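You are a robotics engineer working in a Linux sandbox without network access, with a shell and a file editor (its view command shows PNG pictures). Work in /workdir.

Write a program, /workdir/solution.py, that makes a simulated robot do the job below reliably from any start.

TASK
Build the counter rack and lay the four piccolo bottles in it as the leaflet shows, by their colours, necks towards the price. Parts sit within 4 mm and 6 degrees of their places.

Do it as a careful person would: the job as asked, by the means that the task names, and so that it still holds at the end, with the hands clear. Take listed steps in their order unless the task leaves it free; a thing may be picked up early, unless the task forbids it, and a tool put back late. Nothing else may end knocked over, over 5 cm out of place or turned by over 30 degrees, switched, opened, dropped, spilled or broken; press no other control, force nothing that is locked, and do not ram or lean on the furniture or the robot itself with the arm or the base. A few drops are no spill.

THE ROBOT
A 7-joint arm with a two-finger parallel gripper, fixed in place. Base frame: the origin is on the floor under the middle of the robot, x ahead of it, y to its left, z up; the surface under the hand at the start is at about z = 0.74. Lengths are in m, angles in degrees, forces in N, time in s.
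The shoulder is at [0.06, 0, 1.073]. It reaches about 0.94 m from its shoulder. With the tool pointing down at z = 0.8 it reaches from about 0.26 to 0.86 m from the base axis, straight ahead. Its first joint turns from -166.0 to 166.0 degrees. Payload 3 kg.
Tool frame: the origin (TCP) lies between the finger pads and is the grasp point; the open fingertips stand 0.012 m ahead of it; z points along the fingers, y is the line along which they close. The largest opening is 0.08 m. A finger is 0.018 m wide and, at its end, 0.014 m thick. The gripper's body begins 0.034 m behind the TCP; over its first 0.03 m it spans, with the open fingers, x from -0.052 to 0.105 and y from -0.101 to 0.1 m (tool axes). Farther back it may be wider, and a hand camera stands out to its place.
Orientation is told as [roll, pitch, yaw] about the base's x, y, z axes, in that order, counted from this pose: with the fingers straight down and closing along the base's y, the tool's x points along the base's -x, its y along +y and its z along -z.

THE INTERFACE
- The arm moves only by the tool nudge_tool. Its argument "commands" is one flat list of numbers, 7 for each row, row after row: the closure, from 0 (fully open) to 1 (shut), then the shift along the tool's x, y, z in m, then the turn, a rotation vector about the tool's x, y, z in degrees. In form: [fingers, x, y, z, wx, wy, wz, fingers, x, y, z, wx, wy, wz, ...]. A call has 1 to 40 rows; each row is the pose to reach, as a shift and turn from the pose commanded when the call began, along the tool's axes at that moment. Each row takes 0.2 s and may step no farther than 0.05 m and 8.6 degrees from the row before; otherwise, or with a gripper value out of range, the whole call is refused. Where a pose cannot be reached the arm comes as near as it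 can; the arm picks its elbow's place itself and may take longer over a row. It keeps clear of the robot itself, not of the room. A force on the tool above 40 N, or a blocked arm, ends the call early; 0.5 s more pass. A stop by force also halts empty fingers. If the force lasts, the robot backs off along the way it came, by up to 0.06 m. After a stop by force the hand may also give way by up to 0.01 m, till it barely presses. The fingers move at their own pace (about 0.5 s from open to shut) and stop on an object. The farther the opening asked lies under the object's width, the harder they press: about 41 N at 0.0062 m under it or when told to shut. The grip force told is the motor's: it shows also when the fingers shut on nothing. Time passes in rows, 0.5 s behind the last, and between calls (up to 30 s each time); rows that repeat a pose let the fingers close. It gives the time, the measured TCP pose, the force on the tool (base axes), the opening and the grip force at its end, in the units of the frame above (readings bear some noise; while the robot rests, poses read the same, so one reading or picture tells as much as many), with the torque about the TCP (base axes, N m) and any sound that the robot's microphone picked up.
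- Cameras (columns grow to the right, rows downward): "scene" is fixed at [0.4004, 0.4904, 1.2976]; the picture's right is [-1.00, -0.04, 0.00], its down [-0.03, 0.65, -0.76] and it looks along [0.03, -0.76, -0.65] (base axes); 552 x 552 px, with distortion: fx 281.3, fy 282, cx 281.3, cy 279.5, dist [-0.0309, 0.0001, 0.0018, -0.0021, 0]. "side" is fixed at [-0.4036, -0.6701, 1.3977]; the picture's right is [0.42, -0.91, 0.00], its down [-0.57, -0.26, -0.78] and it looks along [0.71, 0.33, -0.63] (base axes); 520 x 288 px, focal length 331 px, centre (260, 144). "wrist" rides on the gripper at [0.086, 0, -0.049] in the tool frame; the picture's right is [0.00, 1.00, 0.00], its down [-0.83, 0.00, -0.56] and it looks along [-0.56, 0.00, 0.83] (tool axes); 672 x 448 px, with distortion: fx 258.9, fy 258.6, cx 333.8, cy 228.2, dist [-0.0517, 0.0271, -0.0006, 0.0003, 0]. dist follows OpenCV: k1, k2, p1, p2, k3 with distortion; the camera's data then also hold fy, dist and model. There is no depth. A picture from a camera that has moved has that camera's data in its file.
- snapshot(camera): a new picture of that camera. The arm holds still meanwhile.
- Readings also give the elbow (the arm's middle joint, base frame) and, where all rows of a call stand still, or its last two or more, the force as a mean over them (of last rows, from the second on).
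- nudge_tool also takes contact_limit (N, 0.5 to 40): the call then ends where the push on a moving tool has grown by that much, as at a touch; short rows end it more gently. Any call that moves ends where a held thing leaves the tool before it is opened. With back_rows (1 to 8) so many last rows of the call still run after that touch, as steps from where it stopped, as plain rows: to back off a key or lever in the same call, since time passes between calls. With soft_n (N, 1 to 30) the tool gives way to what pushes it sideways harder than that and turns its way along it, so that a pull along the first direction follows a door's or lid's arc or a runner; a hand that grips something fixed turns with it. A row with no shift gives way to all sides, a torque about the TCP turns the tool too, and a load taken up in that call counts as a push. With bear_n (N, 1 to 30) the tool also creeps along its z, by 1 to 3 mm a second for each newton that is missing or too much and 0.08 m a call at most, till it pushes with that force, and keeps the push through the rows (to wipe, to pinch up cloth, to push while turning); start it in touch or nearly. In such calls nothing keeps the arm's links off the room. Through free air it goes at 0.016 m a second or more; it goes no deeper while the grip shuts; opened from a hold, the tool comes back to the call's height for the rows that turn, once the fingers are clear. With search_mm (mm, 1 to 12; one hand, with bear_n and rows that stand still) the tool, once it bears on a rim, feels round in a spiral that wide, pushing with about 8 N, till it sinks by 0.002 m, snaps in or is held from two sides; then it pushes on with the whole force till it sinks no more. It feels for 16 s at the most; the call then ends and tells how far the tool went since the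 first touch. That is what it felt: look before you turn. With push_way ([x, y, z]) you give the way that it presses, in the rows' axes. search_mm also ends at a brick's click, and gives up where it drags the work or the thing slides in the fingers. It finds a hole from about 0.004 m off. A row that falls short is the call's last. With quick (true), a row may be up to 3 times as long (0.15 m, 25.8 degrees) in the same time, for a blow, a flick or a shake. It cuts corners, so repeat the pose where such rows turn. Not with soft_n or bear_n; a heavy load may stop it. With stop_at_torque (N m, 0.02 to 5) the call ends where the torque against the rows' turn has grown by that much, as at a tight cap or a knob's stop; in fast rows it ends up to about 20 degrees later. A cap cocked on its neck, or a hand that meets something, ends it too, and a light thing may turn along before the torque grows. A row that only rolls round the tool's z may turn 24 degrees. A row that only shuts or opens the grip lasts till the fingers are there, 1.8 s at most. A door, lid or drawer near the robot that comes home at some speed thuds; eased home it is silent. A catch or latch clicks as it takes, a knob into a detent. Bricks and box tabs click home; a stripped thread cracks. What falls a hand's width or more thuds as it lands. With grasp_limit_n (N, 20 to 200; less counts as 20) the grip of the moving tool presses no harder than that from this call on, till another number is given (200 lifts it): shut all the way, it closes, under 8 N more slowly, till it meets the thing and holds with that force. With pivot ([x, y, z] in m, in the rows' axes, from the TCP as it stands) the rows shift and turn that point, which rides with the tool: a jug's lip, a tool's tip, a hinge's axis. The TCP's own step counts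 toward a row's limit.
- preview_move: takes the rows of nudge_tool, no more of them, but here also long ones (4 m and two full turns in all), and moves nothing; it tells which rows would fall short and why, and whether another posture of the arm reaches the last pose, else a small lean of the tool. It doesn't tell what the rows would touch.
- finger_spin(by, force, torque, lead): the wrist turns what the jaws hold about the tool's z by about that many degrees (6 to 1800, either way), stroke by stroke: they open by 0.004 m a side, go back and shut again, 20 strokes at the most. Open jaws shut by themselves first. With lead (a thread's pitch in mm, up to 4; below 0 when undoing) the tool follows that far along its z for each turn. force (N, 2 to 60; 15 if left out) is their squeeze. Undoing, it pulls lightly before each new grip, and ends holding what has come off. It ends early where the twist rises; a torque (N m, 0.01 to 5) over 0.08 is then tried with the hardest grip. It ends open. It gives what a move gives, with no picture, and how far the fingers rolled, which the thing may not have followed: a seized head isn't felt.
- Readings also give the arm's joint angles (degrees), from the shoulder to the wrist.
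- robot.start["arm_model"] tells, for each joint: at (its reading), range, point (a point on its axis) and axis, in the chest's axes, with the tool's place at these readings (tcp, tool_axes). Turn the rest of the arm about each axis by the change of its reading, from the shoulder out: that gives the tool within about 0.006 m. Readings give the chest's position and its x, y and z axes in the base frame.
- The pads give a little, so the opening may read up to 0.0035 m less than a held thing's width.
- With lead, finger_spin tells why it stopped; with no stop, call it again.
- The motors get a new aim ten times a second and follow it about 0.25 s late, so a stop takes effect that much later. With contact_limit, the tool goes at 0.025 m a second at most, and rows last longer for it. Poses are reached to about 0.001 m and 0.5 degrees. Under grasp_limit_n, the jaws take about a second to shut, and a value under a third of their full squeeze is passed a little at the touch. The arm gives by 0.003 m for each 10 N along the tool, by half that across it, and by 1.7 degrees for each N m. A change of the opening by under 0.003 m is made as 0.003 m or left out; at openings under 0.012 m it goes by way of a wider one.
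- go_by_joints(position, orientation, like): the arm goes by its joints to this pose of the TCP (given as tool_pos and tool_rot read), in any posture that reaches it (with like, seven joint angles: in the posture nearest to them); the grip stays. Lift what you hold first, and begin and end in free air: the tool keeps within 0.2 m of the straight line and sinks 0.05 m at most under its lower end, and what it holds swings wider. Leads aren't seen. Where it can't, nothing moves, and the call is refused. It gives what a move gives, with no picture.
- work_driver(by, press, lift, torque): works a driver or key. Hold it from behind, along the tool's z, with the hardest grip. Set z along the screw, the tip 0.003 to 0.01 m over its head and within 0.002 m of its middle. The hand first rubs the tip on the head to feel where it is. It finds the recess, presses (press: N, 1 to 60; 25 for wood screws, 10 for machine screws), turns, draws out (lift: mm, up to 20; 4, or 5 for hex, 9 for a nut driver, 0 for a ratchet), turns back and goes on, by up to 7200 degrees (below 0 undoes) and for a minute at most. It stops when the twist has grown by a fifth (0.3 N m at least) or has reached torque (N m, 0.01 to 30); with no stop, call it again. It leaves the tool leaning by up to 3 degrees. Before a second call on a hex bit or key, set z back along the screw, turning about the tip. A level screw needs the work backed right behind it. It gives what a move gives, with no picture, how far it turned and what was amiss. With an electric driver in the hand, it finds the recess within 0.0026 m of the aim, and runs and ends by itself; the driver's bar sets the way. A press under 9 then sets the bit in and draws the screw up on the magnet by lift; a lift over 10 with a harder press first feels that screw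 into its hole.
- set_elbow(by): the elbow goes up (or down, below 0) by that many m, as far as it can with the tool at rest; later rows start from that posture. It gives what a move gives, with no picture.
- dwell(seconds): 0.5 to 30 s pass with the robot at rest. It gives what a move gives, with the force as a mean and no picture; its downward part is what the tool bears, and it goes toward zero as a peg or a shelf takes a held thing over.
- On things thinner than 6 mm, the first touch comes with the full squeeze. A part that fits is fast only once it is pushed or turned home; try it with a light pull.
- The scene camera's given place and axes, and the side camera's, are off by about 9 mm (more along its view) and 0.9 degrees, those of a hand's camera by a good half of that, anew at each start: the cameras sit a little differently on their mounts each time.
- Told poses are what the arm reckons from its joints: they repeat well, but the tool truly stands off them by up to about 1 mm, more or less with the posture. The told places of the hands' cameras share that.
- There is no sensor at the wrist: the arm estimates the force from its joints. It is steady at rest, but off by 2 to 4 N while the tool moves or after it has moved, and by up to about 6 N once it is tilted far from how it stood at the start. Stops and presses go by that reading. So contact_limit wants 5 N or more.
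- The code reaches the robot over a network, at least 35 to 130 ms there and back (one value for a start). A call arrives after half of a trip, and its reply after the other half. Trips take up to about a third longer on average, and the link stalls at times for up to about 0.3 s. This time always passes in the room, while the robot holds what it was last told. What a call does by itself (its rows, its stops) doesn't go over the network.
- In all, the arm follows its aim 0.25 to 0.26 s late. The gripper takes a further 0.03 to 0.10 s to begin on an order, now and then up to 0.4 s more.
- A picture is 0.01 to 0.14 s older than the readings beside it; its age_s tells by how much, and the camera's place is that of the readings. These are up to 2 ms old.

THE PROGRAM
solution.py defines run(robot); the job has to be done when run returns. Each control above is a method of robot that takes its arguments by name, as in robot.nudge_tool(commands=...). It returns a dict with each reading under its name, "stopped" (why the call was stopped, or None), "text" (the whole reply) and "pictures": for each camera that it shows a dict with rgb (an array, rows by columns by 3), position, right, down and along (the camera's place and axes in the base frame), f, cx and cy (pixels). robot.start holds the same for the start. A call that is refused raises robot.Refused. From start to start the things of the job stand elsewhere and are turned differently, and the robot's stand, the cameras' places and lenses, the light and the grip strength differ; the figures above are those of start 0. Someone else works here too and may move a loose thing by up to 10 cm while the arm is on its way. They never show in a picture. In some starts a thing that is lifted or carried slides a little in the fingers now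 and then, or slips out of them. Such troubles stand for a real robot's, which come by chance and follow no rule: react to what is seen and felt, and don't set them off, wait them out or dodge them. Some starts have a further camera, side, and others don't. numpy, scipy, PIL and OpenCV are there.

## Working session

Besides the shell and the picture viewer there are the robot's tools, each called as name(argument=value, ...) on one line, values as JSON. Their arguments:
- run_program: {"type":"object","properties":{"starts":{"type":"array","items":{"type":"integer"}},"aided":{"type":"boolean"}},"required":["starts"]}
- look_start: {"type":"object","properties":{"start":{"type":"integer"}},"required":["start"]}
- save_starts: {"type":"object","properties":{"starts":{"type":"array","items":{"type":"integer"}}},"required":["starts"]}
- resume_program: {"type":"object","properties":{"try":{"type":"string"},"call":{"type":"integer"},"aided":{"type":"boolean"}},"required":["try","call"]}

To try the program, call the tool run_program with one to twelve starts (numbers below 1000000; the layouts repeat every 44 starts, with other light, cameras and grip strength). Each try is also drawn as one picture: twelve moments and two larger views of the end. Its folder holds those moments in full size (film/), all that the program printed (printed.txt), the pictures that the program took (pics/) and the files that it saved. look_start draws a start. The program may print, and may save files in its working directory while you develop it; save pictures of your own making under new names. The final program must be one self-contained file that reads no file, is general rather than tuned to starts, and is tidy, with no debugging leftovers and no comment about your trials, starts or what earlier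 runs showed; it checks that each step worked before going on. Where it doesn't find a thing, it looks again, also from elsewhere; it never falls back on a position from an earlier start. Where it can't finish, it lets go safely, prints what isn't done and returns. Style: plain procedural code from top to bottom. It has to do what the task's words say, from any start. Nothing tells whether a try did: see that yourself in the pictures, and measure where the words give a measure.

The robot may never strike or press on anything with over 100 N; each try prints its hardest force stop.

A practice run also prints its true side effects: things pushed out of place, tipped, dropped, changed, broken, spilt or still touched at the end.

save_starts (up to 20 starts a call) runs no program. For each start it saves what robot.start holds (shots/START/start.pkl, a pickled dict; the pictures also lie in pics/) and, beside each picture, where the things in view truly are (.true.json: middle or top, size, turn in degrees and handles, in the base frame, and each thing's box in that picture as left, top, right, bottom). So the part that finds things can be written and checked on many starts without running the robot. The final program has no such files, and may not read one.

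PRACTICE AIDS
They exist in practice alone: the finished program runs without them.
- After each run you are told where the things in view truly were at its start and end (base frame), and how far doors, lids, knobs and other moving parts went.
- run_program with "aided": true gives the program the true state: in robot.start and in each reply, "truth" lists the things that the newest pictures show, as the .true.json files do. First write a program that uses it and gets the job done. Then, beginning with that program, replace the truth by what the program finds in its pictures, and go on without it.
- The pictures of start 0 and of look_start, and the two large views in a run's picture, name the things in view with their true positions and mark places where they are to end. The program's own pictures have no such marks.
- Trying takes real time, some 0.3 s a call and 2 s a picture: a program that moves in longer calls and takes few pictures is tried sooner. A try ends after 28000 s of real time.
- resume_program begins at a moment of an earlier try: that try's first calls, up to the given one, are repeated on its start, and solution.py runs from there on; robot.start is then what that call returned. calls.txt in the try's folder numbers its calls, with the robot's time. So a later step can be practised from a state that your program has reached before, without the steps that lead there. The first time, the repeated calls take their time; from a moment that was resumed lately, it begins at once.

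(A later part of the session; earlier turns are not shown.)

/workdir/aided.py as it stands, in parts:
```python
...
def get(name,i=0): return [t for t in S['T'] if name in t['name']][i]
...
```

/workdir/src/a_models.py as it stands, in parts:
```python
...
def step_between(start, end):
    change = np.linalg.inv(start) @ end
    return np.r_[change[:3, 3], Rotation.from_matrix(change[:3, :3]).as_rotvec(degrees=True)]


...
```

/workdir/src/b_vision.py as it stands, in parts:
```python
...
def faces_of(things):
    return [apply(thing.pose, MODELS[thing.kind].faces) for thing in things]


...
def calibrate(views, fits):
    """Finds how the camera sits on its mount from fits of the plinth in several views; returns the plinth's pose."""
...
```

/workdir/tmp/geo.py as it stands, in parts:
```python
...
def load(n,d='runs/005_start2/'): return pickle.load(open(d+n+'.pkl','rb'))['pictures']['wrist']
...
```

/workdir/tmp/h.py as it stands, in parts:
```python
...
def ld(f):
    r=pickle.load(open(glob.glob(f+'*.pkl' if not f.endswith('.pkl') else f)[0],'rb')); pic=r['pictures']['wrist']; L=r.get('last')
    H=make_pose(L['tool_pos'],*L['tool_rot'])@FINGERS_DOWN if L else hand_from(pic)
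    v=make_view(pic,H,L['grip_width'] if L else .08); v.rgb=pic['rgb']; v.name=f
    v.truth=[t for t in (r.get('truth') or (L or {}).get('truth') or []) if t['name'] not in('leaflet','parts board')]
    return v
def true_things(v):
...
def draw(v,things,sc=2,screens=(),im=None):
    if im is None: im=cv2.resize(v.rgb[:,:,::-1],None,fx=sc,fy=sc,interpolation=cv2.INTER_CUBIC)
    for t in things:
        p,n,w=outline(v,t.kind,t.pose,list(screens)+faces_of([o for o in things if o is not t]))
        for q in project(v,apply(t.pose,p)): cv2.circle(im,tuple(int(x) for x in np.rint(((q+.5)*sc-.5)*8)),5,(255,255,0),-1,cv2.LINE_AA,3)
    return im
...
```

```bash
cd /workdir && cat src/b_vision.py && cat tmp/h.py tmp/t1.py tmp/show.py
```

```text
# ---------------------------------------------------------------- pictures

def make_view(picture, hand, opening):
    """A picture of the hand camera, with the pose of the hand and the opening of its fingers."""
    told = make_pose(picture["position"])
    told[:3, :3] = Rotation.from_matrix(np.array([picture["right"], picture["down"], picture["along"]]).T).as_matrix()
    rgb = cv2.GaussianBlur(np.asarray(picture["rgb"], np.float32), (0, 0), 0.6)
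    finger = FINGER.faces + [0, opening / 2, 0]
    return SimpleNamespace(told=told, hand=hand, tone=np.log(rgb + 25),
                           fingers=apply(hand, np.concatenate([finger, finger * [-1, -1, 1]])),
                           focal=np.array([picture["f"], picture.get("fy", picture["f"])]),
                           centre=np.array([picture["cx"], picture["cy"]]),
                           dist=np.array(picture.get("dist", np.zeros(5)), float))


def camera(view):
    return stepped(view.told, state.mount)


def project(view, points, pose=None):
    local = apply(np.linalg.inv(camera(view) if pose is None else pose), points)
    x, y = (np.clip(local[..., i] / np.maximum(local[..., 2], 1e-4), -2, 2) for i in (0, 1))
    k1, k2, p1, p2, k3 = view.dist
    r2 = x * x + y * y
    scale = 1 + r2 * (k1 + r2 * (k2 + r2 * k3))
    bent = [x * scale + 2 * p1 * x * y + p2 * (r2 + 2 * x * x), y * scale + 2 * p2 * x * y + p1 * (r2 + 2 * y * y)]
    return np.stack(bent, -1) * view.focal + view.centre


def on_plane(view, pixels, height):
    """Where the lines of sight through the pixels meet a level plane."""
    flat = cv2.undistortPoints(((pixels - view.centre) / view.focal).reshape(-1, 1, 2), np.eye(3), view.dist)[:, 0]
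    pose = camera(view)
    rays = np.c_[flat, np.ones(len(flat))] @ pose[:3, :3].T
    return pose[:3, 3] + rays * ((height - pose[2, 3]) / np.minimum(rays[:, 2], -1e-3))[:, None]


def in_picture(view, pixels):
    rows, columns = view.tone.shape[:2]
    return np.all((pixels > 4) & (pixels < [columns - 5, rows - 16]), -1)


def sample(image, pixels):
    flat = pixels.reshape(-1, 2).astype(np.float32)
    padded = np.resize(flat, (-(-len(flat) // 1024), 1024, 2))
    values = cv2.remap(image, padded, None, cv2.INTER_LINEAR, borderMode=cv2.BORDER_REPLICATE)
    return values.reshape(-1, *image.shape[2:])[:len(flat)].reshape(pixels.shape[:-1] + image.shape[2:])


def hidden(eye, points, faces):
    """Which of the points lie behind one of the faces."""
    corners = faces - eye
    normals = np.cross(corners[:, 2] - corners[:, 0], corners[:, 3] - corners[:, 1])
    offsets = np.sum(normals * corners[:, 0], 1)
    corners, normals, offsets = corners[offsets < 0], normals[offsets < 0], offsets[offsets < 0]
    rays = unit(points - eye)
    covered = np.ones((len(points), len(corners)), bool)
    for k in range(4):
        covered &= rays @ np.cross(corners[:, k], corners[:, k - 1]).T >= -1e-12
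    ray, face = np.nonzero(covered)
    depth = offsets[face] / np.minimum(np.sum(rays[ray] * normals[face], 1), -1e-15)
    return np.isin(np.arange(len(points)), ray[depth < np.linalg.norm(points - eye, axis=1)[ray] - 0.002])


def faces_of(things):
    return [apply(thing.pose, MODELS[thing.kind].faces) for thing in things]


def outline(view, kind, pose, screens):
    """The edge points of a part that show in the picture, in its own frame, with their image normals and weights."""
    shape = MODELS[kind]
    eye = camera(view)[:3, 3]
    sight = apply(np.linalg.inv(pose), eye) - shape.points
    left, right = np.sum(shape.left * sight, 1) > 0, np.sum(shape.right * sight, 1) > 0
    shown = np.flatnonzero(shape.clear & ((left != right) | (left & right & shape.crease)))
    points = apply(pose, shape.points[shown])
    pixels = project(view, points)
    spans = project(view, apply(pose, shape.points[shown] + shape.spans[shown])) - pixels
    keep = in_picture(view, pixels)
    keep[keep] = ~hidden(eye, points[keep], np.concatenate([apply(pose, shape.faces), view.fingers, *screens]))
    weights = np.minimum(np.linalg.norm(spans[keep], axis=1) / 4, 1.5)
    return shape.points[shown[keep]], unit(spans[keep]) @ [[0, 1], [-1, 0]], weights


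def edge_strength(view, pixels, normals, offsets):
    """How clear an edge crosses each normal at each offset, from 0 to 1."""
    along = normals @ [[0, 1], [-1, 0]]
    line = pixels[:, None] + offsets[:, None] * normals[:, None]
    strip = np.stack([sample(view.tone, line + side * along[:, None]) for side in (-1.0, 0.0, 1.0)])
    across = np.linalg.norm(np.gradient(strip.mean(0), offsets, axis=1), axis=-1)
    lengthwise = np.linalg.norm(strip[2] - strip[0], axis=-1) / 2
    return across, across / (across + 0.03 + 1.5 * lengthwise)


def measure_edges(view, points, normals, pose, reach):
    """Pixels, their motion along the normals per unit of pose change, and the edges found along the normals."""
    pixels = project(view, apply(pose, points))
    nudges = np.diag([1e-4] * 3 + [0.05] * 3)
    motion = [np.sum((project(view, apply(stepped(pose, n), points)) - pixels) * normals, 1) / n.sum() for n in nudges]
    offsets = np.arange(-reach, reach + 0.1, 0.5)
    slope, strength = edge_strength(view, pixels, normals, offsets)
    before, middle, after = slope[:, :-2], slope[:, 1:-1], slope[:, 2:]
    places = offsets[1:-1] + 0.25 * (before - after) / np.minimum(before - 2 * middle + after, -1e-9)
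    peaks = np.where((middle > before) & (middle >= after), strength[:, 1:-1], 0)
    return pixels, np.array(motion).T, places, peaks


def fit(view, kind, pose, doubt, screens=(), search=True):
    """Fits a part to the edges near a pose.  `doubt` is that pose's spread along and about the part's own axes.

    Returns the better pose, the share of its outline that the picture bears out, and the edges that were matched.
    """
    start, doubt = pose, np.asarray(doubt, float)
    result = SimpleNamespace(kind=kind, pose=pose, support=0.0, amount=0.0)
    for reach, widths in [(16, (2.0, 1.4)), (8, (1.4, 1.0)), (4, (1.0, 0.7)), (4, (0.7, 0.6))][0 if search else 1:]:
        points, normals, weights = outline(view, kind, pose, screens)
        if weights.sum() < 8:
            return result
        pixels, motion, places, peaks = measure_edges(view, points, normals, pose, reach)
        taken, step = step_between(start, pose), np.zeros(6)
        if search and reach > 4:
            trials = TRIALS * doubt * reach / 16
            blur = np.exp(-0.5 * (np.arange(-6, 7) * 0.5 / (reach / 12)) ** 2)
            padded = np.pad(peaks, ((0, 0), (7, 7)))
            spread = np.max([b * padded[:, i:i + peaks.shape[1] + 2] for i, b in enumerate(blur)], 0)
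            cells = np.clip(np.rint((trials @ motion.T + reach) * 2).astype(int), 0, spread.shape[1] - 1)
            merit = spread[np.arange(len(points)), cells] ** 2 @ weights / weights.sum()
            step = trials[np.argmax(merit - 0.003 * np.sum(((taken + trials) / doubt) ** 2, 1))]
        for width in np.repeat(widths, 3):
            misses = places - (motion @ step)[:, None]
            best = np.arange(len(points)), np.argmax(peaks ** 2 * np.exp(-0.5 * (misses / (1.5 * width)) ** 2), 1)
            trust = weights * peaks[best] ** 2 / (1 + (misses[best] / width) ** 2) ** 2
            normal = motion.T * trust @ motion + np.diag(doubt ** -2.0)
            step = step + np.linalg.solve(normal, motion.T @ (trust * misses[best]) - (taken + step) / doubt ** 2)
        pose = stepped(pose, step)
    misses = places[best] - motion @ step
    agreed = np.clip(peaks[best] / 0.55, 0, 1) ** 2 * np.exp(-0.5 * (misses / 0.8) ** 2)
    result.pose, result.support, result.amount = pose, agreed @ weights / weights.sum(), agreed @ weights
    result.matches = points, pixels + normals * places[best][:, None], normals, trust
    return result


TRIALS = np.r_[np.zeros((1, 6)), np.random.default_rng(0).normal(size=(1500, 6))]
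state = SimpleNamespace(mount=np.zeros(6))


def calibrate(views, fits):
    """Finds how the camera sits on its mount from fits of the plinth in several views; returns the plinth's pose."""
    guess = make_pose([*fits[0].pose[:2, 3], TABLE], yaw=heading(fits[0].pose[:, 0]))
    doubt = np.array([0.02, 0.02, 0.001, 0.15, 0.15, 5, 0.008, 0.008, 0.012, 1, 1, 1])

    def misses(scaled):
        values = scaled * doubt
        rows = [scaled]
        for view, found in zip(views, fits):
            points, pixels, normals, trust = found.matches
            seen = project(view, apply(stepped(guess, values[:6]), points), stepped(view.told, values[6:]))
            rows.append(np.sum((seen - pixels) * normals, 1) * np.sqrt(trust / 4))
        return np.concatenate(rows)

    values = least_squares(misses, np.zeros(12)).x * doubt
    state.mount = values[6:]
    return stepped(guess, values[:6])
import sys,glob,pickle,time,types,os
import numpy as np,cv2
S=types.ModuleType('S')
exec(compile(''.join(open(f).read() for f in sorted(glob.glob('/workdir/src/[a-y]_*.py'))),'S','exec'),S.__dict__)
globals().update({k:v for k,v in S.__dict__.items() if not k.startswith('__')})
def hand_from(pic):
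    A=np.array([pic['right'],pic['down'],pic['along']]).T; B=np.array([[0,1,0],[-.8269,0,-.5623],[-.5623,0,.8269]]).T
    H=np.eye(4); H[:3,:3]=Rotation.from_matrix(A@B.T).as_matrix(); H[:3,3]=pic['position']-H[:3,:3]@[.0849,0.0006,-.0492]; return H
def ld(f):
    r=pickle.load(open(glob.glob(f+'*.pkl' if not f.endswith('.pkl') else f)[0],'rb')); pic=r['pictures']['wrist']; L=r.get('last')
    H=make_pose(L['tool_pos'],*L['tool_rot'])@FINGERS_DOWN if L else hand_from(pic)
    v=make_view(pic,H,L['grip_width'] if L else .08); v.rgb=pic['rgb']; v.name=f
    v.truth=[t for t in (r.get('truth') or (L or {}).get('truth') or []) if t['name'] not in('leaflet','parts board')]
    return v
def true_things(v):
    out=[]; b=iter(['green','pink','pink','green'])
    for t in v.truth:
        c=np.array(t['centre']); n=t['name']
        if 'plinth' in n: k,p='plinth',make_pose(c-[0,0,.027],yaw=t['yaw'])
        elif 'post' in n: k,p='post',make_pose(c)
        elif 'rail' in n: k=n.replace('cradle ',''); p=make_pose(c-[0,0,t['size'][2]/2],yaw=t['yaw'])
        else: k,p=next(b)+' bottle',make_pose(c,pitch=90,yaw=t['yaw']-90)
        out.append(SimpleNamespace(kind=k,pose=p,tilt=t['tilt']))
    return out
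def draw(v,things,sc=2,screens=(),im=None):
    if im is None: im=cv2.resize(v.rgb[:,:,::-1],None,fx=sc,fy=sc,interpolation=cv2.INTER_CUBIC)
    for t in things:
        p,n,w=outline(v,t.kind,t.pose,list(screens)+faces_of([o for o in things if o is not t]))
        for q in project(v,apply(t.pose,p)): cv2.circle(im,tuple(int(x) for x in np.rint(((q+.5)*sc-.5)*8)),5,(255,255,0),-1,cv2.LINE_AA,3)
    return im
np.set_printoptions(suppress=True,linewidth=200,precision=3)
from h import *
vs=[ld(f'runs/005_start2/p{i}.pkl') for i in range(11)]
x=np.load('tmp/ba.npy'); state.mount=np.r_[x[6:9],np.degrees(x[9:])]
P=make_pose([x[0],x[1],.74],yaw=np.degrees(x[2]))
for it in range(2):
    t=time.time(); fs=[fit(v,'plinth',P,[.003,.003,.003,1,1,1]) for v in vs]; print(time.time()-t)
    for f in fs: print(round(f.support,2),round(f.amount),step_between(P,f.pose)*[1e3,1e3,1e3,1,1,1]) if it else 0
    P=calibrate(vs,fs); print(P[:3,3],heading(P[:,0]),state.mount*[1e3,1e3,1e3,1,1,1])
np.save('tmp/mount2.npy',state.mount)
cv2.imwrite('tmp/a.png',np.vstack([draw(vs[i],[fs[i]],3)[250:1000,300:1800] for i in (1,9)]))
import sys,cv2,numpy as np,pickle,glob
out=sys.argv[1]; nc=int(sys.argv[2]); sc=float(sys.argv[3]); ims=[]
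for a in sys.argv[4:]:
    f=glob.glob(a+'*.pkl')[0]; im=pickle.load(open(f,'rb'))['pictures']['wrist']['rgb'][:,:,::-1]
    im=cv2.resize(im,None,fx=sc,fy=sc,interpolation=cv2.INTER_AREA if sc<1 else cv2.INTER_CUBIC); cv2.putText(im,f[5:-4],(3,14),0,.45,(0,255,255),1); ims.append(im)
while len(ims)%nc: ims.append(ims[0]*0)
cv2.imwrite(out,np.vstack([np.hstack(ims[i:i+nc]) for i in range(0,len(ims),nc)]))
```

```bash
cd /workdir && cat aided.py
```

```text
import numpy as np, cv2, pickle
from scipy.spatial.transform import Rotation as Rot
R0=np.diag([-1.,1,-1]); Z=np.array([0,0,1.])
def rot(r,p,y): return Rot.from_euler('xyz',[r,p,y],degrees=True).as_matrix()@R0
def wrap(a): return (a+180)%360-180
def unit(a): return np.array([np.cos(np.radians(a)),np.sin(np.radians(a)),0])
S={}
def sync(r):
    S['p']=np.array(r['tool_pos']); e=np.array(r['tool_rot'],float); e[2]=S['e'][2]+wrap(e[2]-S['e'][2]); S['e']=e
def azim(p): return np.degrees(np.arctan2(p[1],p[0]-0.06))
def feasible(yaw,p): return azim(p)+45+wrap(yaw-azim(p)-45)
def nearer(yaw,p): return azim(p)+20+(yaw-azim(p)-20+90)%180-90
def move(p,yaw=None,pitch=0,g=None,step=0.04,hold=0,**kw):
    if g is not None: S['g']=1-g/0.08
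    p=np.array(p,float); e=np.array([0,pitch,S['e'][2] if yaw is None else yaw],float)
    while True:
        p0,e0=S['p'],S['e']; R=rot(*e0)
        n=int(max(1,np.ceil(np.linalg.norm(p-p0)/step),np.ceil(np.linalg.norm(e-e0)/8)))
        m=min(n,20); rows=[]
        for i in list(range(1,m+1))+[m]*hold:
            rows+=[S['g'],*(R.T@(p-p0)*i/n),*Rot.from_matrix(R.T@rot(*(e0+(e-e0)*i/n))).as_rotvec(degrees=True)]
        r=S['r'].nudge_tool(commands=[float(x) for x in rows],**kw); S['last']=r
        S['p']=p0+(p-p0)*m/n; S['e']=e0+(e-e0)*m/n
        extra=[l for l in r['text'].split('\n') if l.split(':')[0] not in r and not l.startswith('stops so')]
        err=np.array(r['tool_pos'])-S['p']
        print(' t',r['t'],'to',S['p'].round(4),S['e'].round(1),'err',(err*1000).round(1),wrap(np.array(r['tool_rot'])-S['e']).round(1),'F',r['wrist_force'],r['ft_torque'],'w',r['grip_width'],r['gripper_force'],'q',r['joint angles'],r['stopped'] or '',extra or '')
        if r['stopped'] or np.linalg.norm(err)>0.008 or np.abs(wrap(np.array(r['tool_rot'])-S['e'])).max()>3:
            sync(r); return r
        if m==n: return r
def snap(name):
    r=S['r'].snapshot(camera='wrist'); r['last']={k:v for k,v in S['last'].items() if k!='pictures'}
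    S['n']+=1; pickle.dump(r,open(f"{S['n']:03d}_{name}.pkl",'wb'))
    T=r.get('truth') or S['last']['truth']
    T=[t for t in T if t['name'] not in('leaflet','parts board')]
    old=S.get('T')
    if old:
        for a,b in zip(old,T):
            if np.linalg.norm(np.subtract(a['centre'],b['centre']))>0.002 or abs(wrap(a['yaw']-b['yaw']))>2: print('   moved',b['name'],a['centre'],a['yaw'],a['tilt'],'->',b['centre'],b['yaw'],b['tilt'],'rel tcp',(np.subtract(b['centre'],S['last']['tool_pos'])*1000).round())
    S['T']=T
    return T
def get(name,i=0): return [t for t in S['T'] if name in t['name']][i]
HIGH=0.96
def travel(p,yaw,g=None):
    if S['p'][2]<HIGH-.01: move([*S['p'][:2],HIGH])
    move([p[0],p[1],HIGH],yaw,g=g)
def pick(name,i,off,yawf,opening,dz):
    print('PICK',name,i)
    for k in range(3):
        t=get(name,i); c=np.array(t['centre']); yaw=yawf(t); p=c+off(t)+Z*dz
        travel(p,yaw,g=0.08); snap('high_'+name.split()[-1])
        move(p+Z*0.075,hold=1); snap('near_'+name.split()[-1])
        if np.linalg.norm(np.array(get(name,i)['centre'])-c)<0.002: break
    move(S['p'],g=opening)
    move(p,contact_limit=12)
    snap('at_'+name.split()[-1])
    move(S['p'],g=0,hold=3); snap('grip')
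    move(p+Z*0.03,step=0.015); 
    move([*p[:2],HIGH]); snap('lift')
def plinth():
    t=get('plinth'); return np.array([*t['centre'][:2],0.74]),unit(t['yaw']),unit(t['yaw']+90),t['yaw']
def place(name,i,x,y,z,yawf,opening,clear):
    print('PLACE',name,i)
    for k in range(3):
        o,ex,ey,a=plinth(); goal=o+ex*x+ey*y+Z*z
        travel(goal,yawf(a,goal)); snap('over')
        d=np.array(get(name,i)['centre'])-S['last']['tool_pos']
        if np.linalg.norm(d)>0.05: print('LOST'); return False
        move(goal-d+Z*clear,hold=1); snap('hover')
        if np.linalg.norm(plinth()[0]-o)<0.002: break
    d=np.array(get(name,i)['centre'])-S['last']['tool_pos']
    if np.linalg.norm(d)>0.05: print('LOST'); return False
    move(S['p']+goal-d+Z*clear-S['last']['tool_pos'],hold=1)
    move(S['p']-Z*(clear+0.004),contact_limit=10,step=0.004); snap('down')
    move(S['p'],g=opening,hold=2); snap('open')
    move(S['p']+Z*0.05,step=0.02); move([*S['p'][:2],HIGH],g=0.08); snap('done')
    t=get(name,i); o,ex,ey,a=plinth(); d=np.array(t['centre'])-o; print('RESULT',name,np.round([d@ex*1000,d@ey*1000,d[2]*1000],1),wrap(t['yaw']-a),t['tilt'])
    return True
def bottle(i,x,z):
    pick('bottle',i,lambda t:unit(t['yaw']+90)*0.02,lambda t:feasible(t['yaw']+90,t['centre']),0.064,0.002)
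    return place('bottle',i,x,0.004,z,lambda a,g:feasible(a+90,g),0.062,0.03)
def run(robot):
    r=robot.start; S.update(r=robot,last=r,e=np.zeros(3),g=0,n=0); sync(r); snap('start')
    if not bottle(0,-0.04,0.055): return
    if not bottle(1,0.04,0.055): return
    for i,(x,y) in enumerate([(-.1,.057),(.1,.057),(-.1,-.057),(.1,-.057)]):
        pick('post',i,lambda t:Z*0,lambda t:nearer(t['yaw']+90,t['centre']),0.04,0.017)
        if not place('post',i,x,y,0.068,lambda a,g:azim(g),0.04,0.025): return
    for n,y,h in(('low cradle',.057,.013),('tall cradle',-.057,.019)):
        pick(n,0,lambda t:Z*0,lambda t:nearer(t['yaw'],t['centre']),0.04,0.004)
        if not place(n,0,0,y,0.098+h,lambda a,g:nearer(a,g),0.04,0.025): return
    if not bottle(2,-0.04,0.137): return
    if not bottle(3,0.04,0.137): return
```

```bash
cd /workdir && ls runs/007_start0 | head -130 | tr '\n' ' '; python tmp/show.py tmp/a.png 3 0.75 runs/007_start0/001 runs/007_start0/002 runs/007_start0/003 runs/007_start0/006 runs/007_start0/008 runs/007_start0/024 runs/007_start0/026 runs/007_start0/028 runs/007_start0/029
```

```text
001_start.pkl 002_high_bottle.pkl 003_near_bottle.pkl 004_at_bottle.pkl 005_grip.pkl 006_lift.pkl 007_over.pkl 008_hover.pkl 009_down.pkl 010_open.pkl 011_done.pkl 012_high_bottle.pkl 013_near_bottle.pkl 014_at_bottle.pkl 015_grip.pkl 016_lift.pkl 017_over.pkl 018_hover.pkl 019_down.pkl 020_open.pkl 021_done.pkl 022_high_post.pkl 023_near_post.pkl 024_at_post.pkl 025_grip.pkl 026_lift.pkl 027_over.pkl 028_hover.pkl 029_down.pkl 030_open.pkl 031_done.pkl 032_high_post.pkl 033_near_post.pkl 034_at_post.pkl 035_grip.pkl 036_lift.pkl 037_over.pkl 038_hover.pkl 039_down.pkl 040_open.pkl 041_done.pkl 042_high_post.pkl 043_near_post.pkl 044_at_post.pkl 045_grip.pkl 046_lift.pkl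 047_over.pkl 048_hover.pkl 049_down.pkl 050_open.pkl 051_done.pkl 052_high_post.pkl 053_near_post.pkl 054_at_post.pkl 055_grip.pkl 056_lift.pkl 057_over.pkl 058_hover.pkl 059_down.pkl 060_open.pkl 061_done.pkl 062_high_cradle.pkl 063_near_cradle.pkl 064_at_cradle.pkl 065_grip.pkl 066_lift.pkl 067_over.pkl 068_hover.pkl 069_down.pkl 070_open.pkl 071_done.pkl 072_high_cradle.pkl 073_near_cradle.pkl 074_at_cradle.pkl 075_grip.pkl 076_lift.pkl 077_over.pkl 078_hover.pkl 079_down.pkl 080_open.pkl 081_done.pkl 082_high_bottle.pkl 083_near_bottle.pkl 084_at_bottle.pkl 085_grip.pkl 086_lift.pkl 087_over.pkl 088_hover.pkl 089_down.pkl 090_open.pkl 091_done.pkl 092_high_bottle.pkl 093_near_bottle.pkl 094_at_bottle.pkl 095_grip.pkl 096_lift.pkl 097_over.pkl 098_hover.pkl 099_down.pkl 100_open.pkl 101_done.pkl calls.txt film film.png pics printed.txt solution.py 
```

View /workdir/tmp/a.png

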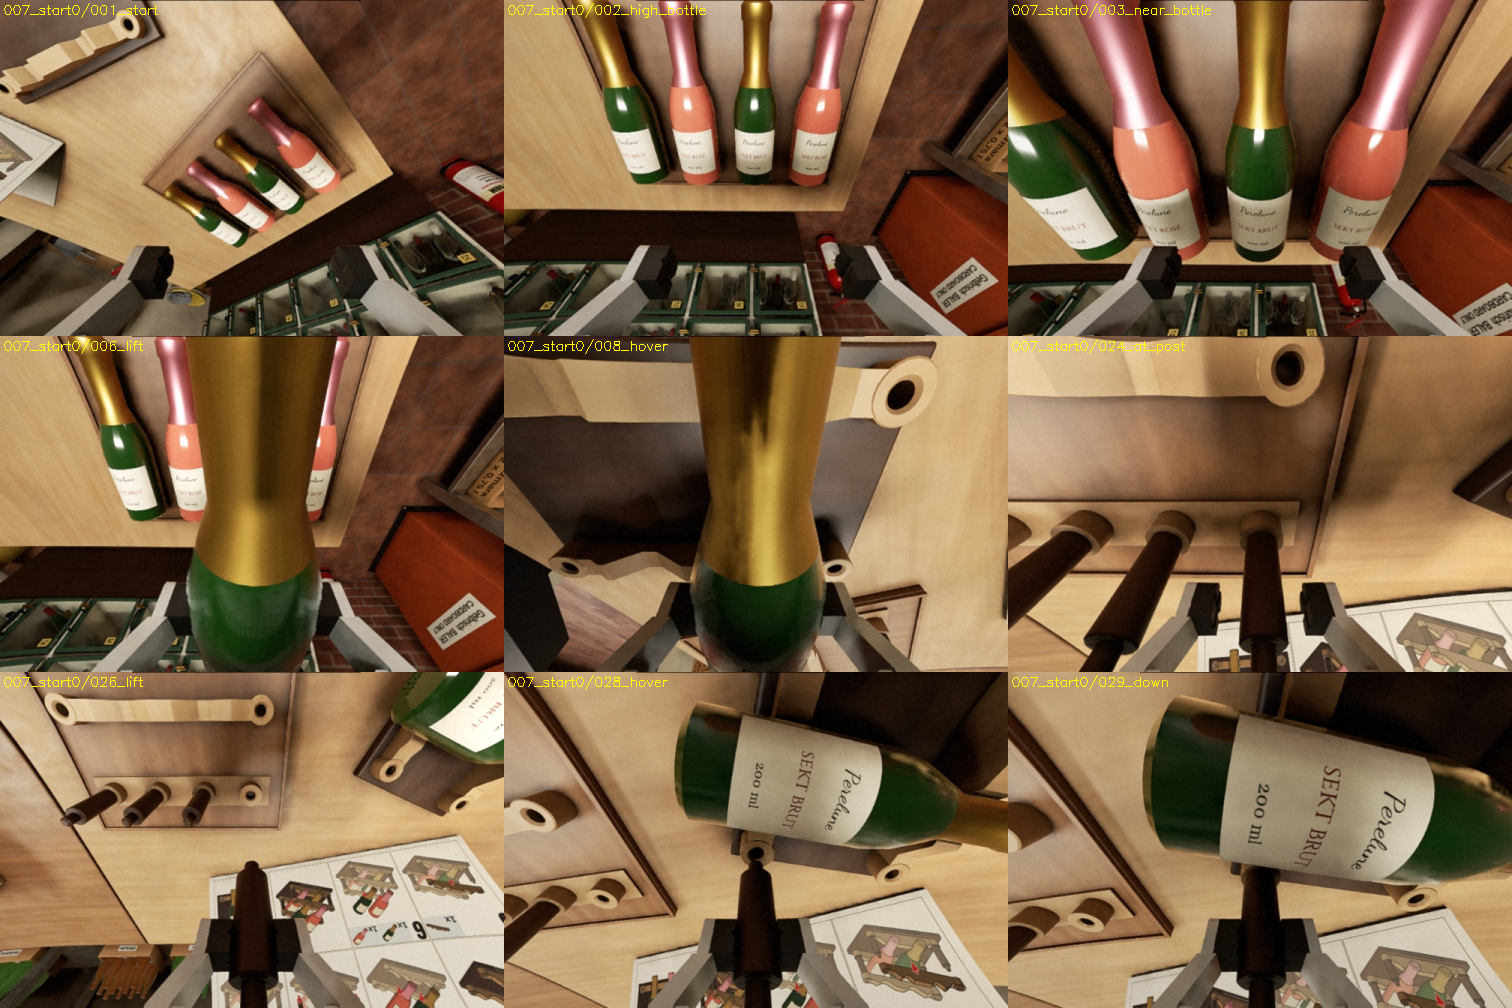

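```bash
cd /workdir && cat > tmp/t2.py <<'E'
from h import *
for s in (0,1,3,4,5,6,7,8):
    fl=sorted(glob.glob(f'runs/007_start{s}/*.pkl'))
    vs=[ld(f) for f in fl if any(k in f for k in('done','over','start.','hover'))][:30]
    state.mount=np.zeros(6)
    if s==0: print(vs[0].truth[0])
    for it in range(3):
        V=[];F=[]
        for v in vs:
            T=true_things(v); pl=[t for t in T if t.kind=='plinth'][0]
            if it==0: P=pl.pose
            f=fit(v,'plinth',P,[.005,.005,.006,1,1,1] if it==0 else [.002,.002,.002,.5,.5,.5],faces_of([t for t in T if t is not pl]))
            if f.amount>60 and f.support>.4: V.append(v);F.append(f)
        P=calibrate(V,F)
    print(s,len(V),state.mount*[1e3,1e3,1e3,1,1,1],step_between(pl.pose,P)*[1e3,1e3,1e3,1,1,1],np.mean([f.support for f in F]))
    np.save(f'tmp/mount{s}.npy',state.mount)
E
python tmp/t2.py
```

```text
{'name': 'rack plinth', 'centre': [0.346, -0.327, 0.767], 'size': [0.244, 0.154, 0.054], 'yaw': 111.0, 'tilt': 0, 'foot_top_z': [0.74, 0.794]}
0 29 [-1.954 -3.593  4.294 -0.169  0.369 -0.238] [-1.063 -1.453  0.226 -0.051 -0.336 -0.063] 0.6986446447756168
1 29 [ 4.902  1.596 -5.658  0.104  0.128  0.38 ] [ 0.128 -1.384  0.311 -0.011  0.346 -0.068] 0.7229853478839969
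3 30 [-0.937  1.597 -5.576  0.168  0.205  0.067] [ 0.603 -1.867 -0.109 -0.019 -0.295  0.422] 0.6008310646375693
4 30 [-6.165 -2.433 -7.643 -0.13   0.304 -0.378] [-0.8    1.189  0.123 -0.09  -0.012  0.181] 0.7000957927020414
5 30 [ 0.057 -1.134 -4.1    0.029 -0.287 -0.576] [-0.761  0.844  0.046  0.015  0.454 -0.426] 0.6852309628466319
6 23 [-3.212 -0.517 -1.334 -0.245  0.577  0.149] [-0.299  1.694 -0.069 -0.21  -0.302 -0.116] 0.6425698955909563
7 28 [-0.452  3.408  4.568 -0.236  0.236 -0.058] [-1.543 -0.328 -0.213 -0.365 -0.248  0.3  ] 0.6262338202921439
8 12 [ 5.348 -2.177 -2.967 -0.748 -0.097  0.261] [ 1.094 -1.467  0.033  0.027 -0.023  0.253] 0.6148114201193297
```

```bash
cd /workdir && cat > tmp/t3.py <<'E'
from h import *
import collections
R=collections.defaultdict(list)
for s in (0,1,3,4,5,7):
    state.mount=np.load(f'tmp/mount{s}.npy')
    for fn in sorted(glob.glob(f'runs/007_start{s}/*.pkl')):
        tag=fn.split('/')[-1][4:-4]
        if not tag.startswith(('near','high','at','lift','hover')): continue
        v=ld(fn); T=true_things(v)
        t=min([t for t in T if t.kind!='plinth'],key=lambda t:np.linalg.norm((t.pose[:3,3]-v.hand[:3,3])*[1,1,.5]))
        d=[.003,.003,.003,2,2,2]
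        if 'rail' not in t.kind: d[5]=.01
        f=fit(v,t.kind,t.pose,d,faces_of([o for o in T if o is not t]))
        Rh=v.hand[:3,:3].T
        e=np.r_[Rh@(f.pose[:3,3]-t.pose[:3,3])*1e3,Rh@t.pose[:3,:3]@step_between(t.pose,f.pose)[3:]]
        R[t.kind,tag.split('_')[0]].append(np.r_[e,f.support,f.amount])
for k in sorted(R):
    a=np.array(R[k]); print(k,len(a),'mean',a.mean(0).round(2),'sd',a.std(0).round(2),'minsup',a[:,6].min().round(2))
E
python tmp/t3.py
```

```text
Traceback (most recent call last):
  File "/workdir/tmp/t3.py", line 9, in <module>
    v=ld(fn); T=true_things(v)
                ~~~~~~~~~~~^^^
  File "/workdir/tmp/h.py", line 22, in true_things
    else: k,p=next(b)+' bottle',make_pose(c,pitch=90,yaw=t['yaw']-90)
              ~~~~^^^
StopIteration
```

```bash
cd /workdir && python - <<'E'
import pickle,glob
for s in (0,1,3,4,5,7):
    r=pickle.load(open(f'runs/007_start{s}/002_high_bottle.pkl','rb'))
    print([t['name'] for t in r['truth']])
print(r['truth'])
E
```

```text
['rack plinth', 'rack post', 'rack post', 'rack post', 'rack post', 'low cradle rail', 'tall cradle rail', 'piccolo bottle', 'piccolo bottle', 'piccolo bottle', 'piccolo bottle', 'parts board']
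['rack plinth', 'rack post', 'rack post', 'rack post', 'rack post', 'low cradle rail', 'tall cradle rail', 'piccolo bottle', 'piccolo bottle', 'piccolo bottle', 'piccolo bottle', 'parts board', 'leaflet']
['rack plinth', 'rack post', 'rack post', 'rack post', 'rack post', 'low cradle rail', 'tall cradle rail', 'piccolo bottle', 'piccolo bottle', 'piccolo bottle', 'piccolo bottle', 'parts board', 'leaflet']
['rack plinth', 'rack post', 'rack post', 'rack post', 'rack post', 'low cradle rail', 'tall cradle rail', 'piccolo bottle', 'piccolo bottle', 'piccolo bottle', 'piccolo bottle', 'parts board']
['rack plinth', 'rack post', 'rack post', 'rack post', 'rack post', 'low cradle rail', 'tall cradle rail', 'piccolo bottle', 'piccolo bottle', 'piccolo bottle', 'piccolo bottle', 'parts board']
['rack plinth', 'rack post', 'rack post', 'rack post', 'rack post', 'low cradle rail', 'tall cradle rail', 'piccolo bottle', 'piccolo bottle', 'piccolo bottle', 'piccolo bottle', 'parts board']
[{'name': 'rack plinth', 'centre': [0.517, 0.099, 0.767], 'size': [0.244, 0.154, 0.054], 'yaw': 144.0, 'tilt': 0, 'foot_top_z': [0.74, 0.794]}, {'name': 'rack post', 'centre': [0.635, -0.148, 0.798], 'size': [0.02, 0.02, 0.086], 'yaw': -100.0, 'tilt': 0, 'foot_top_z': [0.755, 0.841]}, {'name': 'rack post', 'centre': [0.625, -0.207, 0.798], 'size': [0.02, 0.02, 0.086], 'yaw': -100.0, 'tilt': 0, 'foot_top_z': [0.755, 0.841]}, {'name': 'rack post', 'centre': [0.615, -0.266, 0.798], 'size': [0.02, 0.02, 0.086], 'yaw': -100.0, 'tilt': 0, 'foot_top_z': [0.755, 0.841]}, {'name': 'rack post', 'centre': [0.605, -0.325, 0.798], 'size': [0.02, 0.02, 0.086], 'yaw': -100.0, 'tilt': 0, 'foot_top_z': [0.755, 0.841]}, {'name': 'low cradle rail', 'centre': [0.531, -0.221, 0.762], 'size': [0.226, 0.026, 0.026], 'yaw':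 -100.0, 'tilt': 0, 'foot_top_z': [0.749, 0.775]}, {'name': 'tall cradle rail', 'centre': [0.443, -0.206, 0.768], 'size': [0.226, 0.026, 0.038], 'yaw': -100.0, 'tilt': 0, 'foot_top_z': [0.749, 0.787]}, {'name': 'piccolo bottle', 'centre': [0.502, 0.478, 0.775], 'size': [0.052, 0.052, 0.196], 'yaw': 4.0, 'tilt': 90, 'foot_top_z': [0.747, 0.802]}, {'name': 'piccolo bottle', 'centre': [0.429, 0.473, 0.775], 'size': [0.052, 0.052, 0.196], 'yaw': 4.0, 'tilt': 90, 'foot_top_z': [0.747, 0.802]}, {'name': 'piccolo bottle', 'centre': [0.576, 0.483, 0.775], 'size': [0.052, 0.052, 0.196], 'yaw': 4.0, 'tilt': 90, 'foot_top_z': [0.747, 0.802]}, {'name': 'piccolo bottle', 'centre': [0.65, 0.489, 0.775], 'size': [0.052, 0.052, 0.196], 'yaw': 4.0, 'tilt': 90, 'foot_top_z': [0.747, 0.802]}, {'name': 'parts board', 'centre': [0.538, 0.479, 0.747], 'size': [0.27, 0.32, 0.014], 'yaw': -86.0, 'tilt': 0, 'foot_top_z': [0.74, 0.754]}]
```

```bash
cd /workdir && python - <<'E'
import pickle,glob,collections
c=collections.Counter()
for f in glob.glob('runs/007_start*/*.pkl'):
    r=pickle.load(open(f,'rb'))
    for t in (r.get('truth') or []): c[t['name']]+=1
print(c)
E
sed -i "s/if t\['name'\] not in('leaflet','parts board')\]/if any(k in t['name'] for k in('rack','cradle','piccolo'))]/" tmp/h.py; python tmp/t3.py
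```

```text
Counter({'rack post': 2868, 'piccolo bottle': 2868, 'parts board': 1017, 'rack plinth': 717, 'low cradle rail': 717, 'tall cradle rail': 717, 'leaflet': 510, 'filter sheet': 146, 'inlet plate': 81})
('green bottle', 'at') 12 mean [-0.2  -0.31 -0.19 -0.    0.26  0.08  0.65 87.23] sd [ 1.07  1.03  0.78  0.    0.73  0.34  0.03 14.25] minsup 0.61
('green bottle', 'high') 12 mean [-1.04 -0.38  3.82  0.   -0.63  0.18  0.62 94.23] sd [1.43 1.14 1.2  0.   0.72 0.29 0.05 8.34] minsup 0.54
('green bottle', 'hover') 11 mean [ 0.94  0.61 -0.3   0.    0.22 -0.06  0.58 76.19] sd [1.54 0.75 0.98 0.01 0.81 0.3  0.05 8.34] minsup 0.52
('green bottle', 'lift') 12 mean [-0.8  -0.34 -0.73 -0.   -0.32 -0.06  0.59 78.6 ] sd [ 1.4   1.01  0.54  0.01  0.62  0.33  0.05 12.52] minsup 0.49
('green bottle', 'near') 12 mean [ -1.39  -0.25   2.26   0.     0.52   0.05   0.64 111.12] sd [1.65 0.96 1.82 0.01 1.38 0.22 0.06 7.68] minsup 0.54
('low rail', 'at') 6 mean [  0.62   0.38  -1.24   0.15  -0.04  -0.09   0.63 134.19] sd [ 0.96  1.29  0.76  0.55  0.35  0.38  0.05 18.39] minsup 0.54
('low rail', 'high') 6 mean [  1.16   0.22  -0.34   0.15   0.32   0.01   0.72 178.6 ] sd [ 0.8   1.08  0.8   0.37  0.24  0.48  0.06 15.52] minsup 0.63
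('low rail', 'hover') 6 mean [ -0.51   0.15  -0.82   0.23   0.09  -0.01   0.61 121.58] sd [ 1.45  1.26  0.46  0.28  0.34  0.29  0.05 15.66] minsup 0.56
('low rail', 'lift') 6 mean [ -0.13   0.38  -1.2    0.06  -0.44  -0.02   0.61 122.82] sd [ 0.55  0.97  0.74  0.29  0.51  0.28  0.08 15.91] minsup 0.49
('low rail', 'near') 6 mean [  1.25   0.3   -1.29  -0.14   0.54  -0.09   0.75 250.6 ] sd [ 0.7   1.1   0.21  0.36  0.22  0.42  0.03 19.05] minsup 0.71
('pink bottle', 'at') 12 mean [-0.09 -0.28 -0.83 -0.   -0.34 -0.17  0.67 86.56] sd [1.2  0.81 0.35 0.   0.91 0.31 0.03 4.76] minsup 0.62
('pink bottle', 'high') 12 mean [ -0.15  -0.1    1.49   0.    -1.01   0.02   0.73 112.31] sd [1.06 0.88 0.62 0.   0.58 0.26 0.02 4.96] minsup 0.71
('pink bottle', 'hover') 12 mean [ 1.4   0.57 -0.82  0.    0.32  0.06  0.58 74.53] sd [1.92 0.59 0.81 0.   0.74 0.35 0.07 9.92] minsup 0.47
('pink bottle', 'lift') 12 mean [-0.04 -0.42 -1.19 -0.   -0.42 -0.12  0.62 79.28] sd [1.18 0.75 0.34 0.   0.57 0.29 0.05 6.38] minsup 0.56
('pink bottle', 'near') 12 mean [ -0.17  -0.33  -0.43   0.     0.45   0.11   0.71 123.85] sd [1.2  0.86 0.62 0.   0.35 0.27 0.05 4.83] minsup 0.65
('post', 'at') 24 mean [ -3.6    0.38   1.44   0.1    0.4    0.     0.67 104.36] sd [ 1.53  1.16  1.37  0.05  0.68  0.    0.06 10.26] minsup 0.56
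('post', 'high') 24 mean [-0.79 -0.35  0.53  0.44 -0.55 -0.    0.73 55.21] sd [1.04 1.08 0.42 0.24 0.14 0.   0.05 4.21] minsup 0.63
('post', 'hover') 24 mean [-2.95  0.32  1.2   0.14  0.22  0.    0.66 84.59] sd [1.36 1.37 0.6  0.47 1.02 0.   0.05 6.9 ] minsup 0.57
('post', 'lift') 24 mean [-3.04  0.48  1.14  0.07  0.29 -0.    0.64 81.96] sd [1.63 1.2  0.87 0.42 0.77 0.   0.06 8.42] minsup 0.5
('post', 'near') 24 mean [-1.78  0.05  1.42  0.27 -0.61  0.    0.72 77.43] sd [0.93 1.13 0.39 0.14 0.13 0.   0.05 6.13] minsup 0.62
('tall rail', 'at') 6 mean [  0.66  -0.02  -0.02   0.11   0.45  -0.3    0.63 135.29] sd [ 1.1   1.23  0.55  0.28  0.86  0.17  0.07 22.27] minsup 0.5
('tall rail', 'high') 6 mean [  0.17  -0.19   0.14  -0.3   -0.09  -0.33   0.72 191.95] sd [ 1.07  0.84  0.62  0.49  0.33  0.07  0.06 17.38] minsup 0.62
('tall rail', 'hover') 6 mean [ -0.23   0.32  -0.49  -0.09  -0.05   0.07   0.63 130.8 ] sd [ 0.43  1.46  0.38  0.56  0.48  0.36  0.06 21.29] minsup 0.53
('tall rail', 'lift') 6 mean [  1.15  -0.25  -0.53   0.06   0.34  -0.06   0.61 126.55] sd [ 1.09  1.26  0.5   0.35  0.42  0.38  0.1  21.89] minsup 0.42
('tall rail', 'near') 6 mean [  0.62  -0.07  -1.1   -0.15   0.09  -0.36   0.74 265.98] sd [ 1.06  1.03  0.92  0.15  0.2   0.07  0.05 27.42] minsup 0.64
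```

```bash
cd /workdir && python - <<'E'
import re
s=open('src/b_vision.py').read()
s=s.replace("tone=np.log(rgb + 25),","tone=rgb + 25,")
s=s.replace('''    across = np.linalg.norm(np.gradient(strip.mean(0), offsets, axis=1), axis=-1)
    lengthwise = np.linalg.norm(strip[2] - strip[0], axis=-1) / 2
    return across, across / (across + 0.03 + 1.5 * lengthwise)''','''    middle = strip.mean(0)
    slope = np.gradient(middle, offsets, axis=1)
    across = np.linalg.norm(slope / middle, axis=-1)
    lengthwise = np.linalg.norm((strip[2] - strip[0]) / middle, axis=-1) / 2
    return np.linalg.norm(slope, axis=-1), across / (across + 0.03 + 1.5 * lengthwise)''')
open('src/b_vision.py','w').write(s)
E
python tmp/t2.py | tail -8; python tmp/t3.py
```

```text
0 29 [-1.887 -3.749  4.379 -0.187  0.357 -0.242] [-1.054 -1.443  0.222  0.037 -0.269 -0.072] 0.7184082282921292
1 29 [ 4.443  1.26  -5.509  0.079  0.229  0.411] [ 0.039 -1.44   0.081  0.095  0.299 -0.059] 0.7297721903239985
3 30 [-1.385  1.427 -5.136  0.165  0.274  0.114] [ 0.44  -1.732 -0.255  0.039 -0.261  0.435] 0.6611318060442408
4 30 [-6.101 -2.682 -7.385 -0.155  0.292 -0.368] [-0.797  1.21   0.033 -0.004  0.026  0.165] 0.7350592569480382
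5 30 [ 0.014 -1.275 -3.947  0.024 -0.267 -0.584] [-0.772  0.853  0.044  0.1    0.449 -0.421] 0.7261193310475211
6 23 [-2.992 -0.769 -1.047 -0.255  0.532  0.123] [-0.201  1.768 -0.059 -0.031 -0.393 -0.111] 0.696674250798111
7 28 [-0.463  3.19   4.708 -0.277  0.238 -0.126] [-1.401 -0.136 -0.051 -0.054 -0.14   0.29 ] 0.6794642762873703
8 12 [ 5.215 -2.269 -2.546 -0.735 -0.069  0.247] [ 1.162 -1.396 -0.117  0.007 -0.009  0.236] 0.670745182170328
('green bottle', 'at') 12 mean [-0.64 -0.33 -0.22  0.    0.1  -0.02  0.62 84.01] sd [ 1.45  0.93  0.79  0.    0.7   0.3   0.04 16.72] minsup 0.56
('green bottle', 'high') 12 mean [ -0.65  -0.31   1.88  -0.     0.33   0.09   0.66 100.68] sd [1.17 1.12 0.84 0.   0.33 0.28 0.04 7.86] minsup 0.61
('green bottle', 'hover') 11 mean [ 1.08  0.47 -0.4  -0.   -0.13  0.14  0.59 77.  ] sd [1.5  0.85 0.93 0.   0.78 0.31 0.04 7.41] minsup 0.52
('green bottle', 'lift') 12 mean [-0.67 -0.37 -0.54 -0.   -0.   -0.11  0.62 82.41] sd [ 1.58  0.92  0.31  0.    0.52  0.32  0.06 14.91] minsup 0.52
('green bottle', 'near') 12 mean [ -0.68  -0.29   0.25   0.     0.3    0.02   0.69 119.94] sd [1.37 0.96 0.44 0.   0.18 0.27 0.05 6.52] minsup 0.62
('low rail', 'at') 6 mean [  0.73   0.31  -0.79   0.09  -0.03  -0.09   0.67 141.5 ] sd [ 0.96  1.29  0.22  0.46  0.47  0.38  0.03 18.61] minsup 0.61
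('low rail', 'high') 6 mean [  1.02   0.24   0.08   0.06  -0.08  -0.01   0.76 188.3 ] sd [ 0.85  1.17  0.83  0.22  0.4   0.49  0.04 13.8 ] minsup 0.67
('low rail', 'hover') 6 mean [ -0.48   0.18  -0.85  -0.13  -0.24   0.02   0.64 127.01] sd [ 0.89  1.23  0.38  0.4   0.49  0.27  0.05 21.71] minsup 0.59
('low rail', 'lift') 6 mean [  0.09   0.33  -1.02  -0.14  -0.41  -0.03   0.63 126.52] sd [ 0.48  0.98  0.54  0.49  0.41  0.27  0.07 15.5 ] minsup 0.52
('low rail', 'near') 6 mean [  1.19   0.22  -0.77  -0.1    0.25  -0.09   0.78 260.24] sd [ 0.73  1.18  0.28  0.15  0.21  0.4   0.01 11.42] minsup 0.76
('pink bottle', 'at') 12 mean [-0.34 -0.35 -0.49  0.    0.2  -0.06  0.66 84.51] sd [1.02 0.73 0.59 0.   0.43 0.33 0.03 5.14] minsup 0.6
('pink bottle', 'high') 12 mean [ -0.34  -0.12   0.91   0.     0.05  -0.01   0.75 115.9 ] sd [1.17 0.89 0.45 0.   0.24 0.27 0.02 4.68] minsup 0.71
('pink bottle', 'hover') 12 mean [ 1.53  0.47 -0.38  0.   -0.17  0.1   0.58 74.91] sd [1.37 0.71 0.49 0.   0.88 0.36 0.06 8.61] minsup 0.5
('pink bottle', 'lift') 12 mean [ 0.05 -0.43 -0.81 -0.   -0.56 -0.08  0.58 74.34] sd [1.31 0.74 0.31 0.   1.1  0.49 0.05 6.92] minsup 0.49
('pink bottle', 'near') 12 mean [ -0.4   -0.42  -0.15   0.     0.36   0.03   0.74 128.4 ] sd [1.3  0.79 0.28 0.   0.09 0.27 0.06 2.5 ] minsup 0.69
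('post', 'at') 24 mean [ -1.97   0.29   0.86   0.04  -0.34   0.     0.69 108.34] sd [1.26 1.13 0.83 0.07 0.58 0.   0.05 8.34] minsup 0.55
('post', 'high') 24 mean [-0.61 -0.12  0.49  0.21 -0.46 -0.    0.76 57.84] sd [1.09 1.15 0.41 0.11 0.14 0.   0.03 2.7 ] minsup 0.71
('post', 'hover') 24 mean [-1.59  0.23  0.64  0.11 -0.36 -0.    0.65 83.45] sd [1.33 1.29 0.47 0.41 0.75 0.   0.05 8.85] minsup 0.57
('post', 'lift') 24 mean [-1.95  0.34  0.75  0.13 -0.18 -0.    0.66 84.12] sd [1.48 1.14 0.72 0.38 0.75 0.   0.06 8.07] minsup 0.58
('post', 'near') 24 mean [-1.16  0.18  0.69  0.08 -0.64  0.    0.75 82.04] sd [0.99 1.15 0.37 0.09 0.1  0.   0.03 4.27] minsup 0.7
('tall rail', 'at') 6 mean [  0.71  -0.05  -0.25   0.03   0.14  -0.34   0.66 140.13] sd [ 0.85  1.01  0.39  0.25  0.43  0.08  0.04 28.17] minsup 0.57
('tall rail', 'high') 6 mean [  0.33  -0.19  -0.17  -0.11  -0.02  -0.34   0.76 203.71] sd [ 1.1   0.88  0.44  0.24  0.24  0.06  0.04 11.97] minsup 0.69
('tall rail', 'hover') 6 mean [ -0.29   0.29  -0.26  -0.11  -0.17   0.03   0.66 140.3 ] sd [ 0.39  1.43  0.23  0.34  0.38  0.27  0.04 23.56] minsup 0.57
('tall rail', 'lift') 6 mean [  1.01  -0.21  -0.67  -0.14   0.17  -0.1    0.7  145.8 ] sd [ 0.9   1.14  0.36  0.36  0.12  0.31  0.05 16.37] minsup 0.64
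('tall rail', 'near') 6 mean [  0.67  -0.14  -0.52  -0.04   0.17  -0.34   0.75 268.96] sd [ 1.1   1.03  0.91  0.09  0.48  0.05  0.05 25.89] minsup 0.66
```

```bash
cd /workdir && cat > tmp/t4.py <<'E'
from h import *
import collections
for s in (0,1,3,4,5,7):
    state.mount=np.load(f'tmp/mount{s}.npy')
    out=[]
    for g in (1,1.5,2.2):
      R=[]
      for fn in sorted(glob.glob(f'runs/007_start{s}/*at_post.pkl')):
        v=ld(fn); T=true_things(v)
        v.tone=cv2.GaussianBlur(255*(v.rgb.astype(np.float32)/255)**g,(0,0),.6)+25/g**2
        t=min([t for t in T if t.kind!='plinth'],key=lambda t:np.linalg.norm((t.pose[:3,3]-v.hand[:3,3])*[1,1,.5]))
        f=fit(v,t.kind,t.pose,[.003,.003,.003,2,2,.01],faces_of([o for o in T if o is not t]))
        Rh=v.hand[:3,:3].T
        R.append(np.r_[Rh@(f.pose[:3,3]-t.pose[:3,3])*1e3,f.support])
      out.append(np.mean(R,0).round(2))
    print(s,*out)
ims=[]
for s in (0,4):
    state.mount=np.load(f'tmp/mount{s}.npy')
    for k in ('024','028'):
        v=ld(f'runs/007_start{s}/{k}'); T=true_things(v)
        t=min([t for t in T if t.kind!='plinth'],key=lambda t:np.linalg.norm((t.pose[:3,3]-v.hand[:3,3])*[1,1,.5]))
        f=fit(v,t.kind,t.pose,[.003,.003,.003,2,2,.01],faces_of([o for o in T if o is not t]))
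        ims.append(draw(v,[f],4)[800:1792,1130:1560])
cv2.imwrite('tmp/a.png',np.hstack(ims))
E
python tmp/t4.py
```

```text
0 [-2.52  0.79 -0.2   0.71] [-2.04  0.79 -0.46  0.71] [-1.75  0.78 -0.38  0.7 ]
1 [-0.67 -1.58  0.28  0.68] [-0.39 -1.57  0.09  0.66] [-0.07 -1.55  0.06  0.64]
3 [-3.08  1.68  1.32  0.67] [-2.24  1.67  0.77  0.65] [-1.54  1.67  0.31  0.62]
4 [-1.63  0.84  0.63  0.72] [-1.09  0.81  0.29  0.7 ] [-0.57  0.78 -0.09  0.67]
5 [-0.29  0.78  1.24  0.7 ] [0.37 0.79 0.82 0.68] [0.92 0.8  0.49 0.65]
7 [-3.61 -0.77  1.9   0.64] [-2.78 -0.77  1.    0.66] [-2.14 -0.77  0.42  0.66]
```

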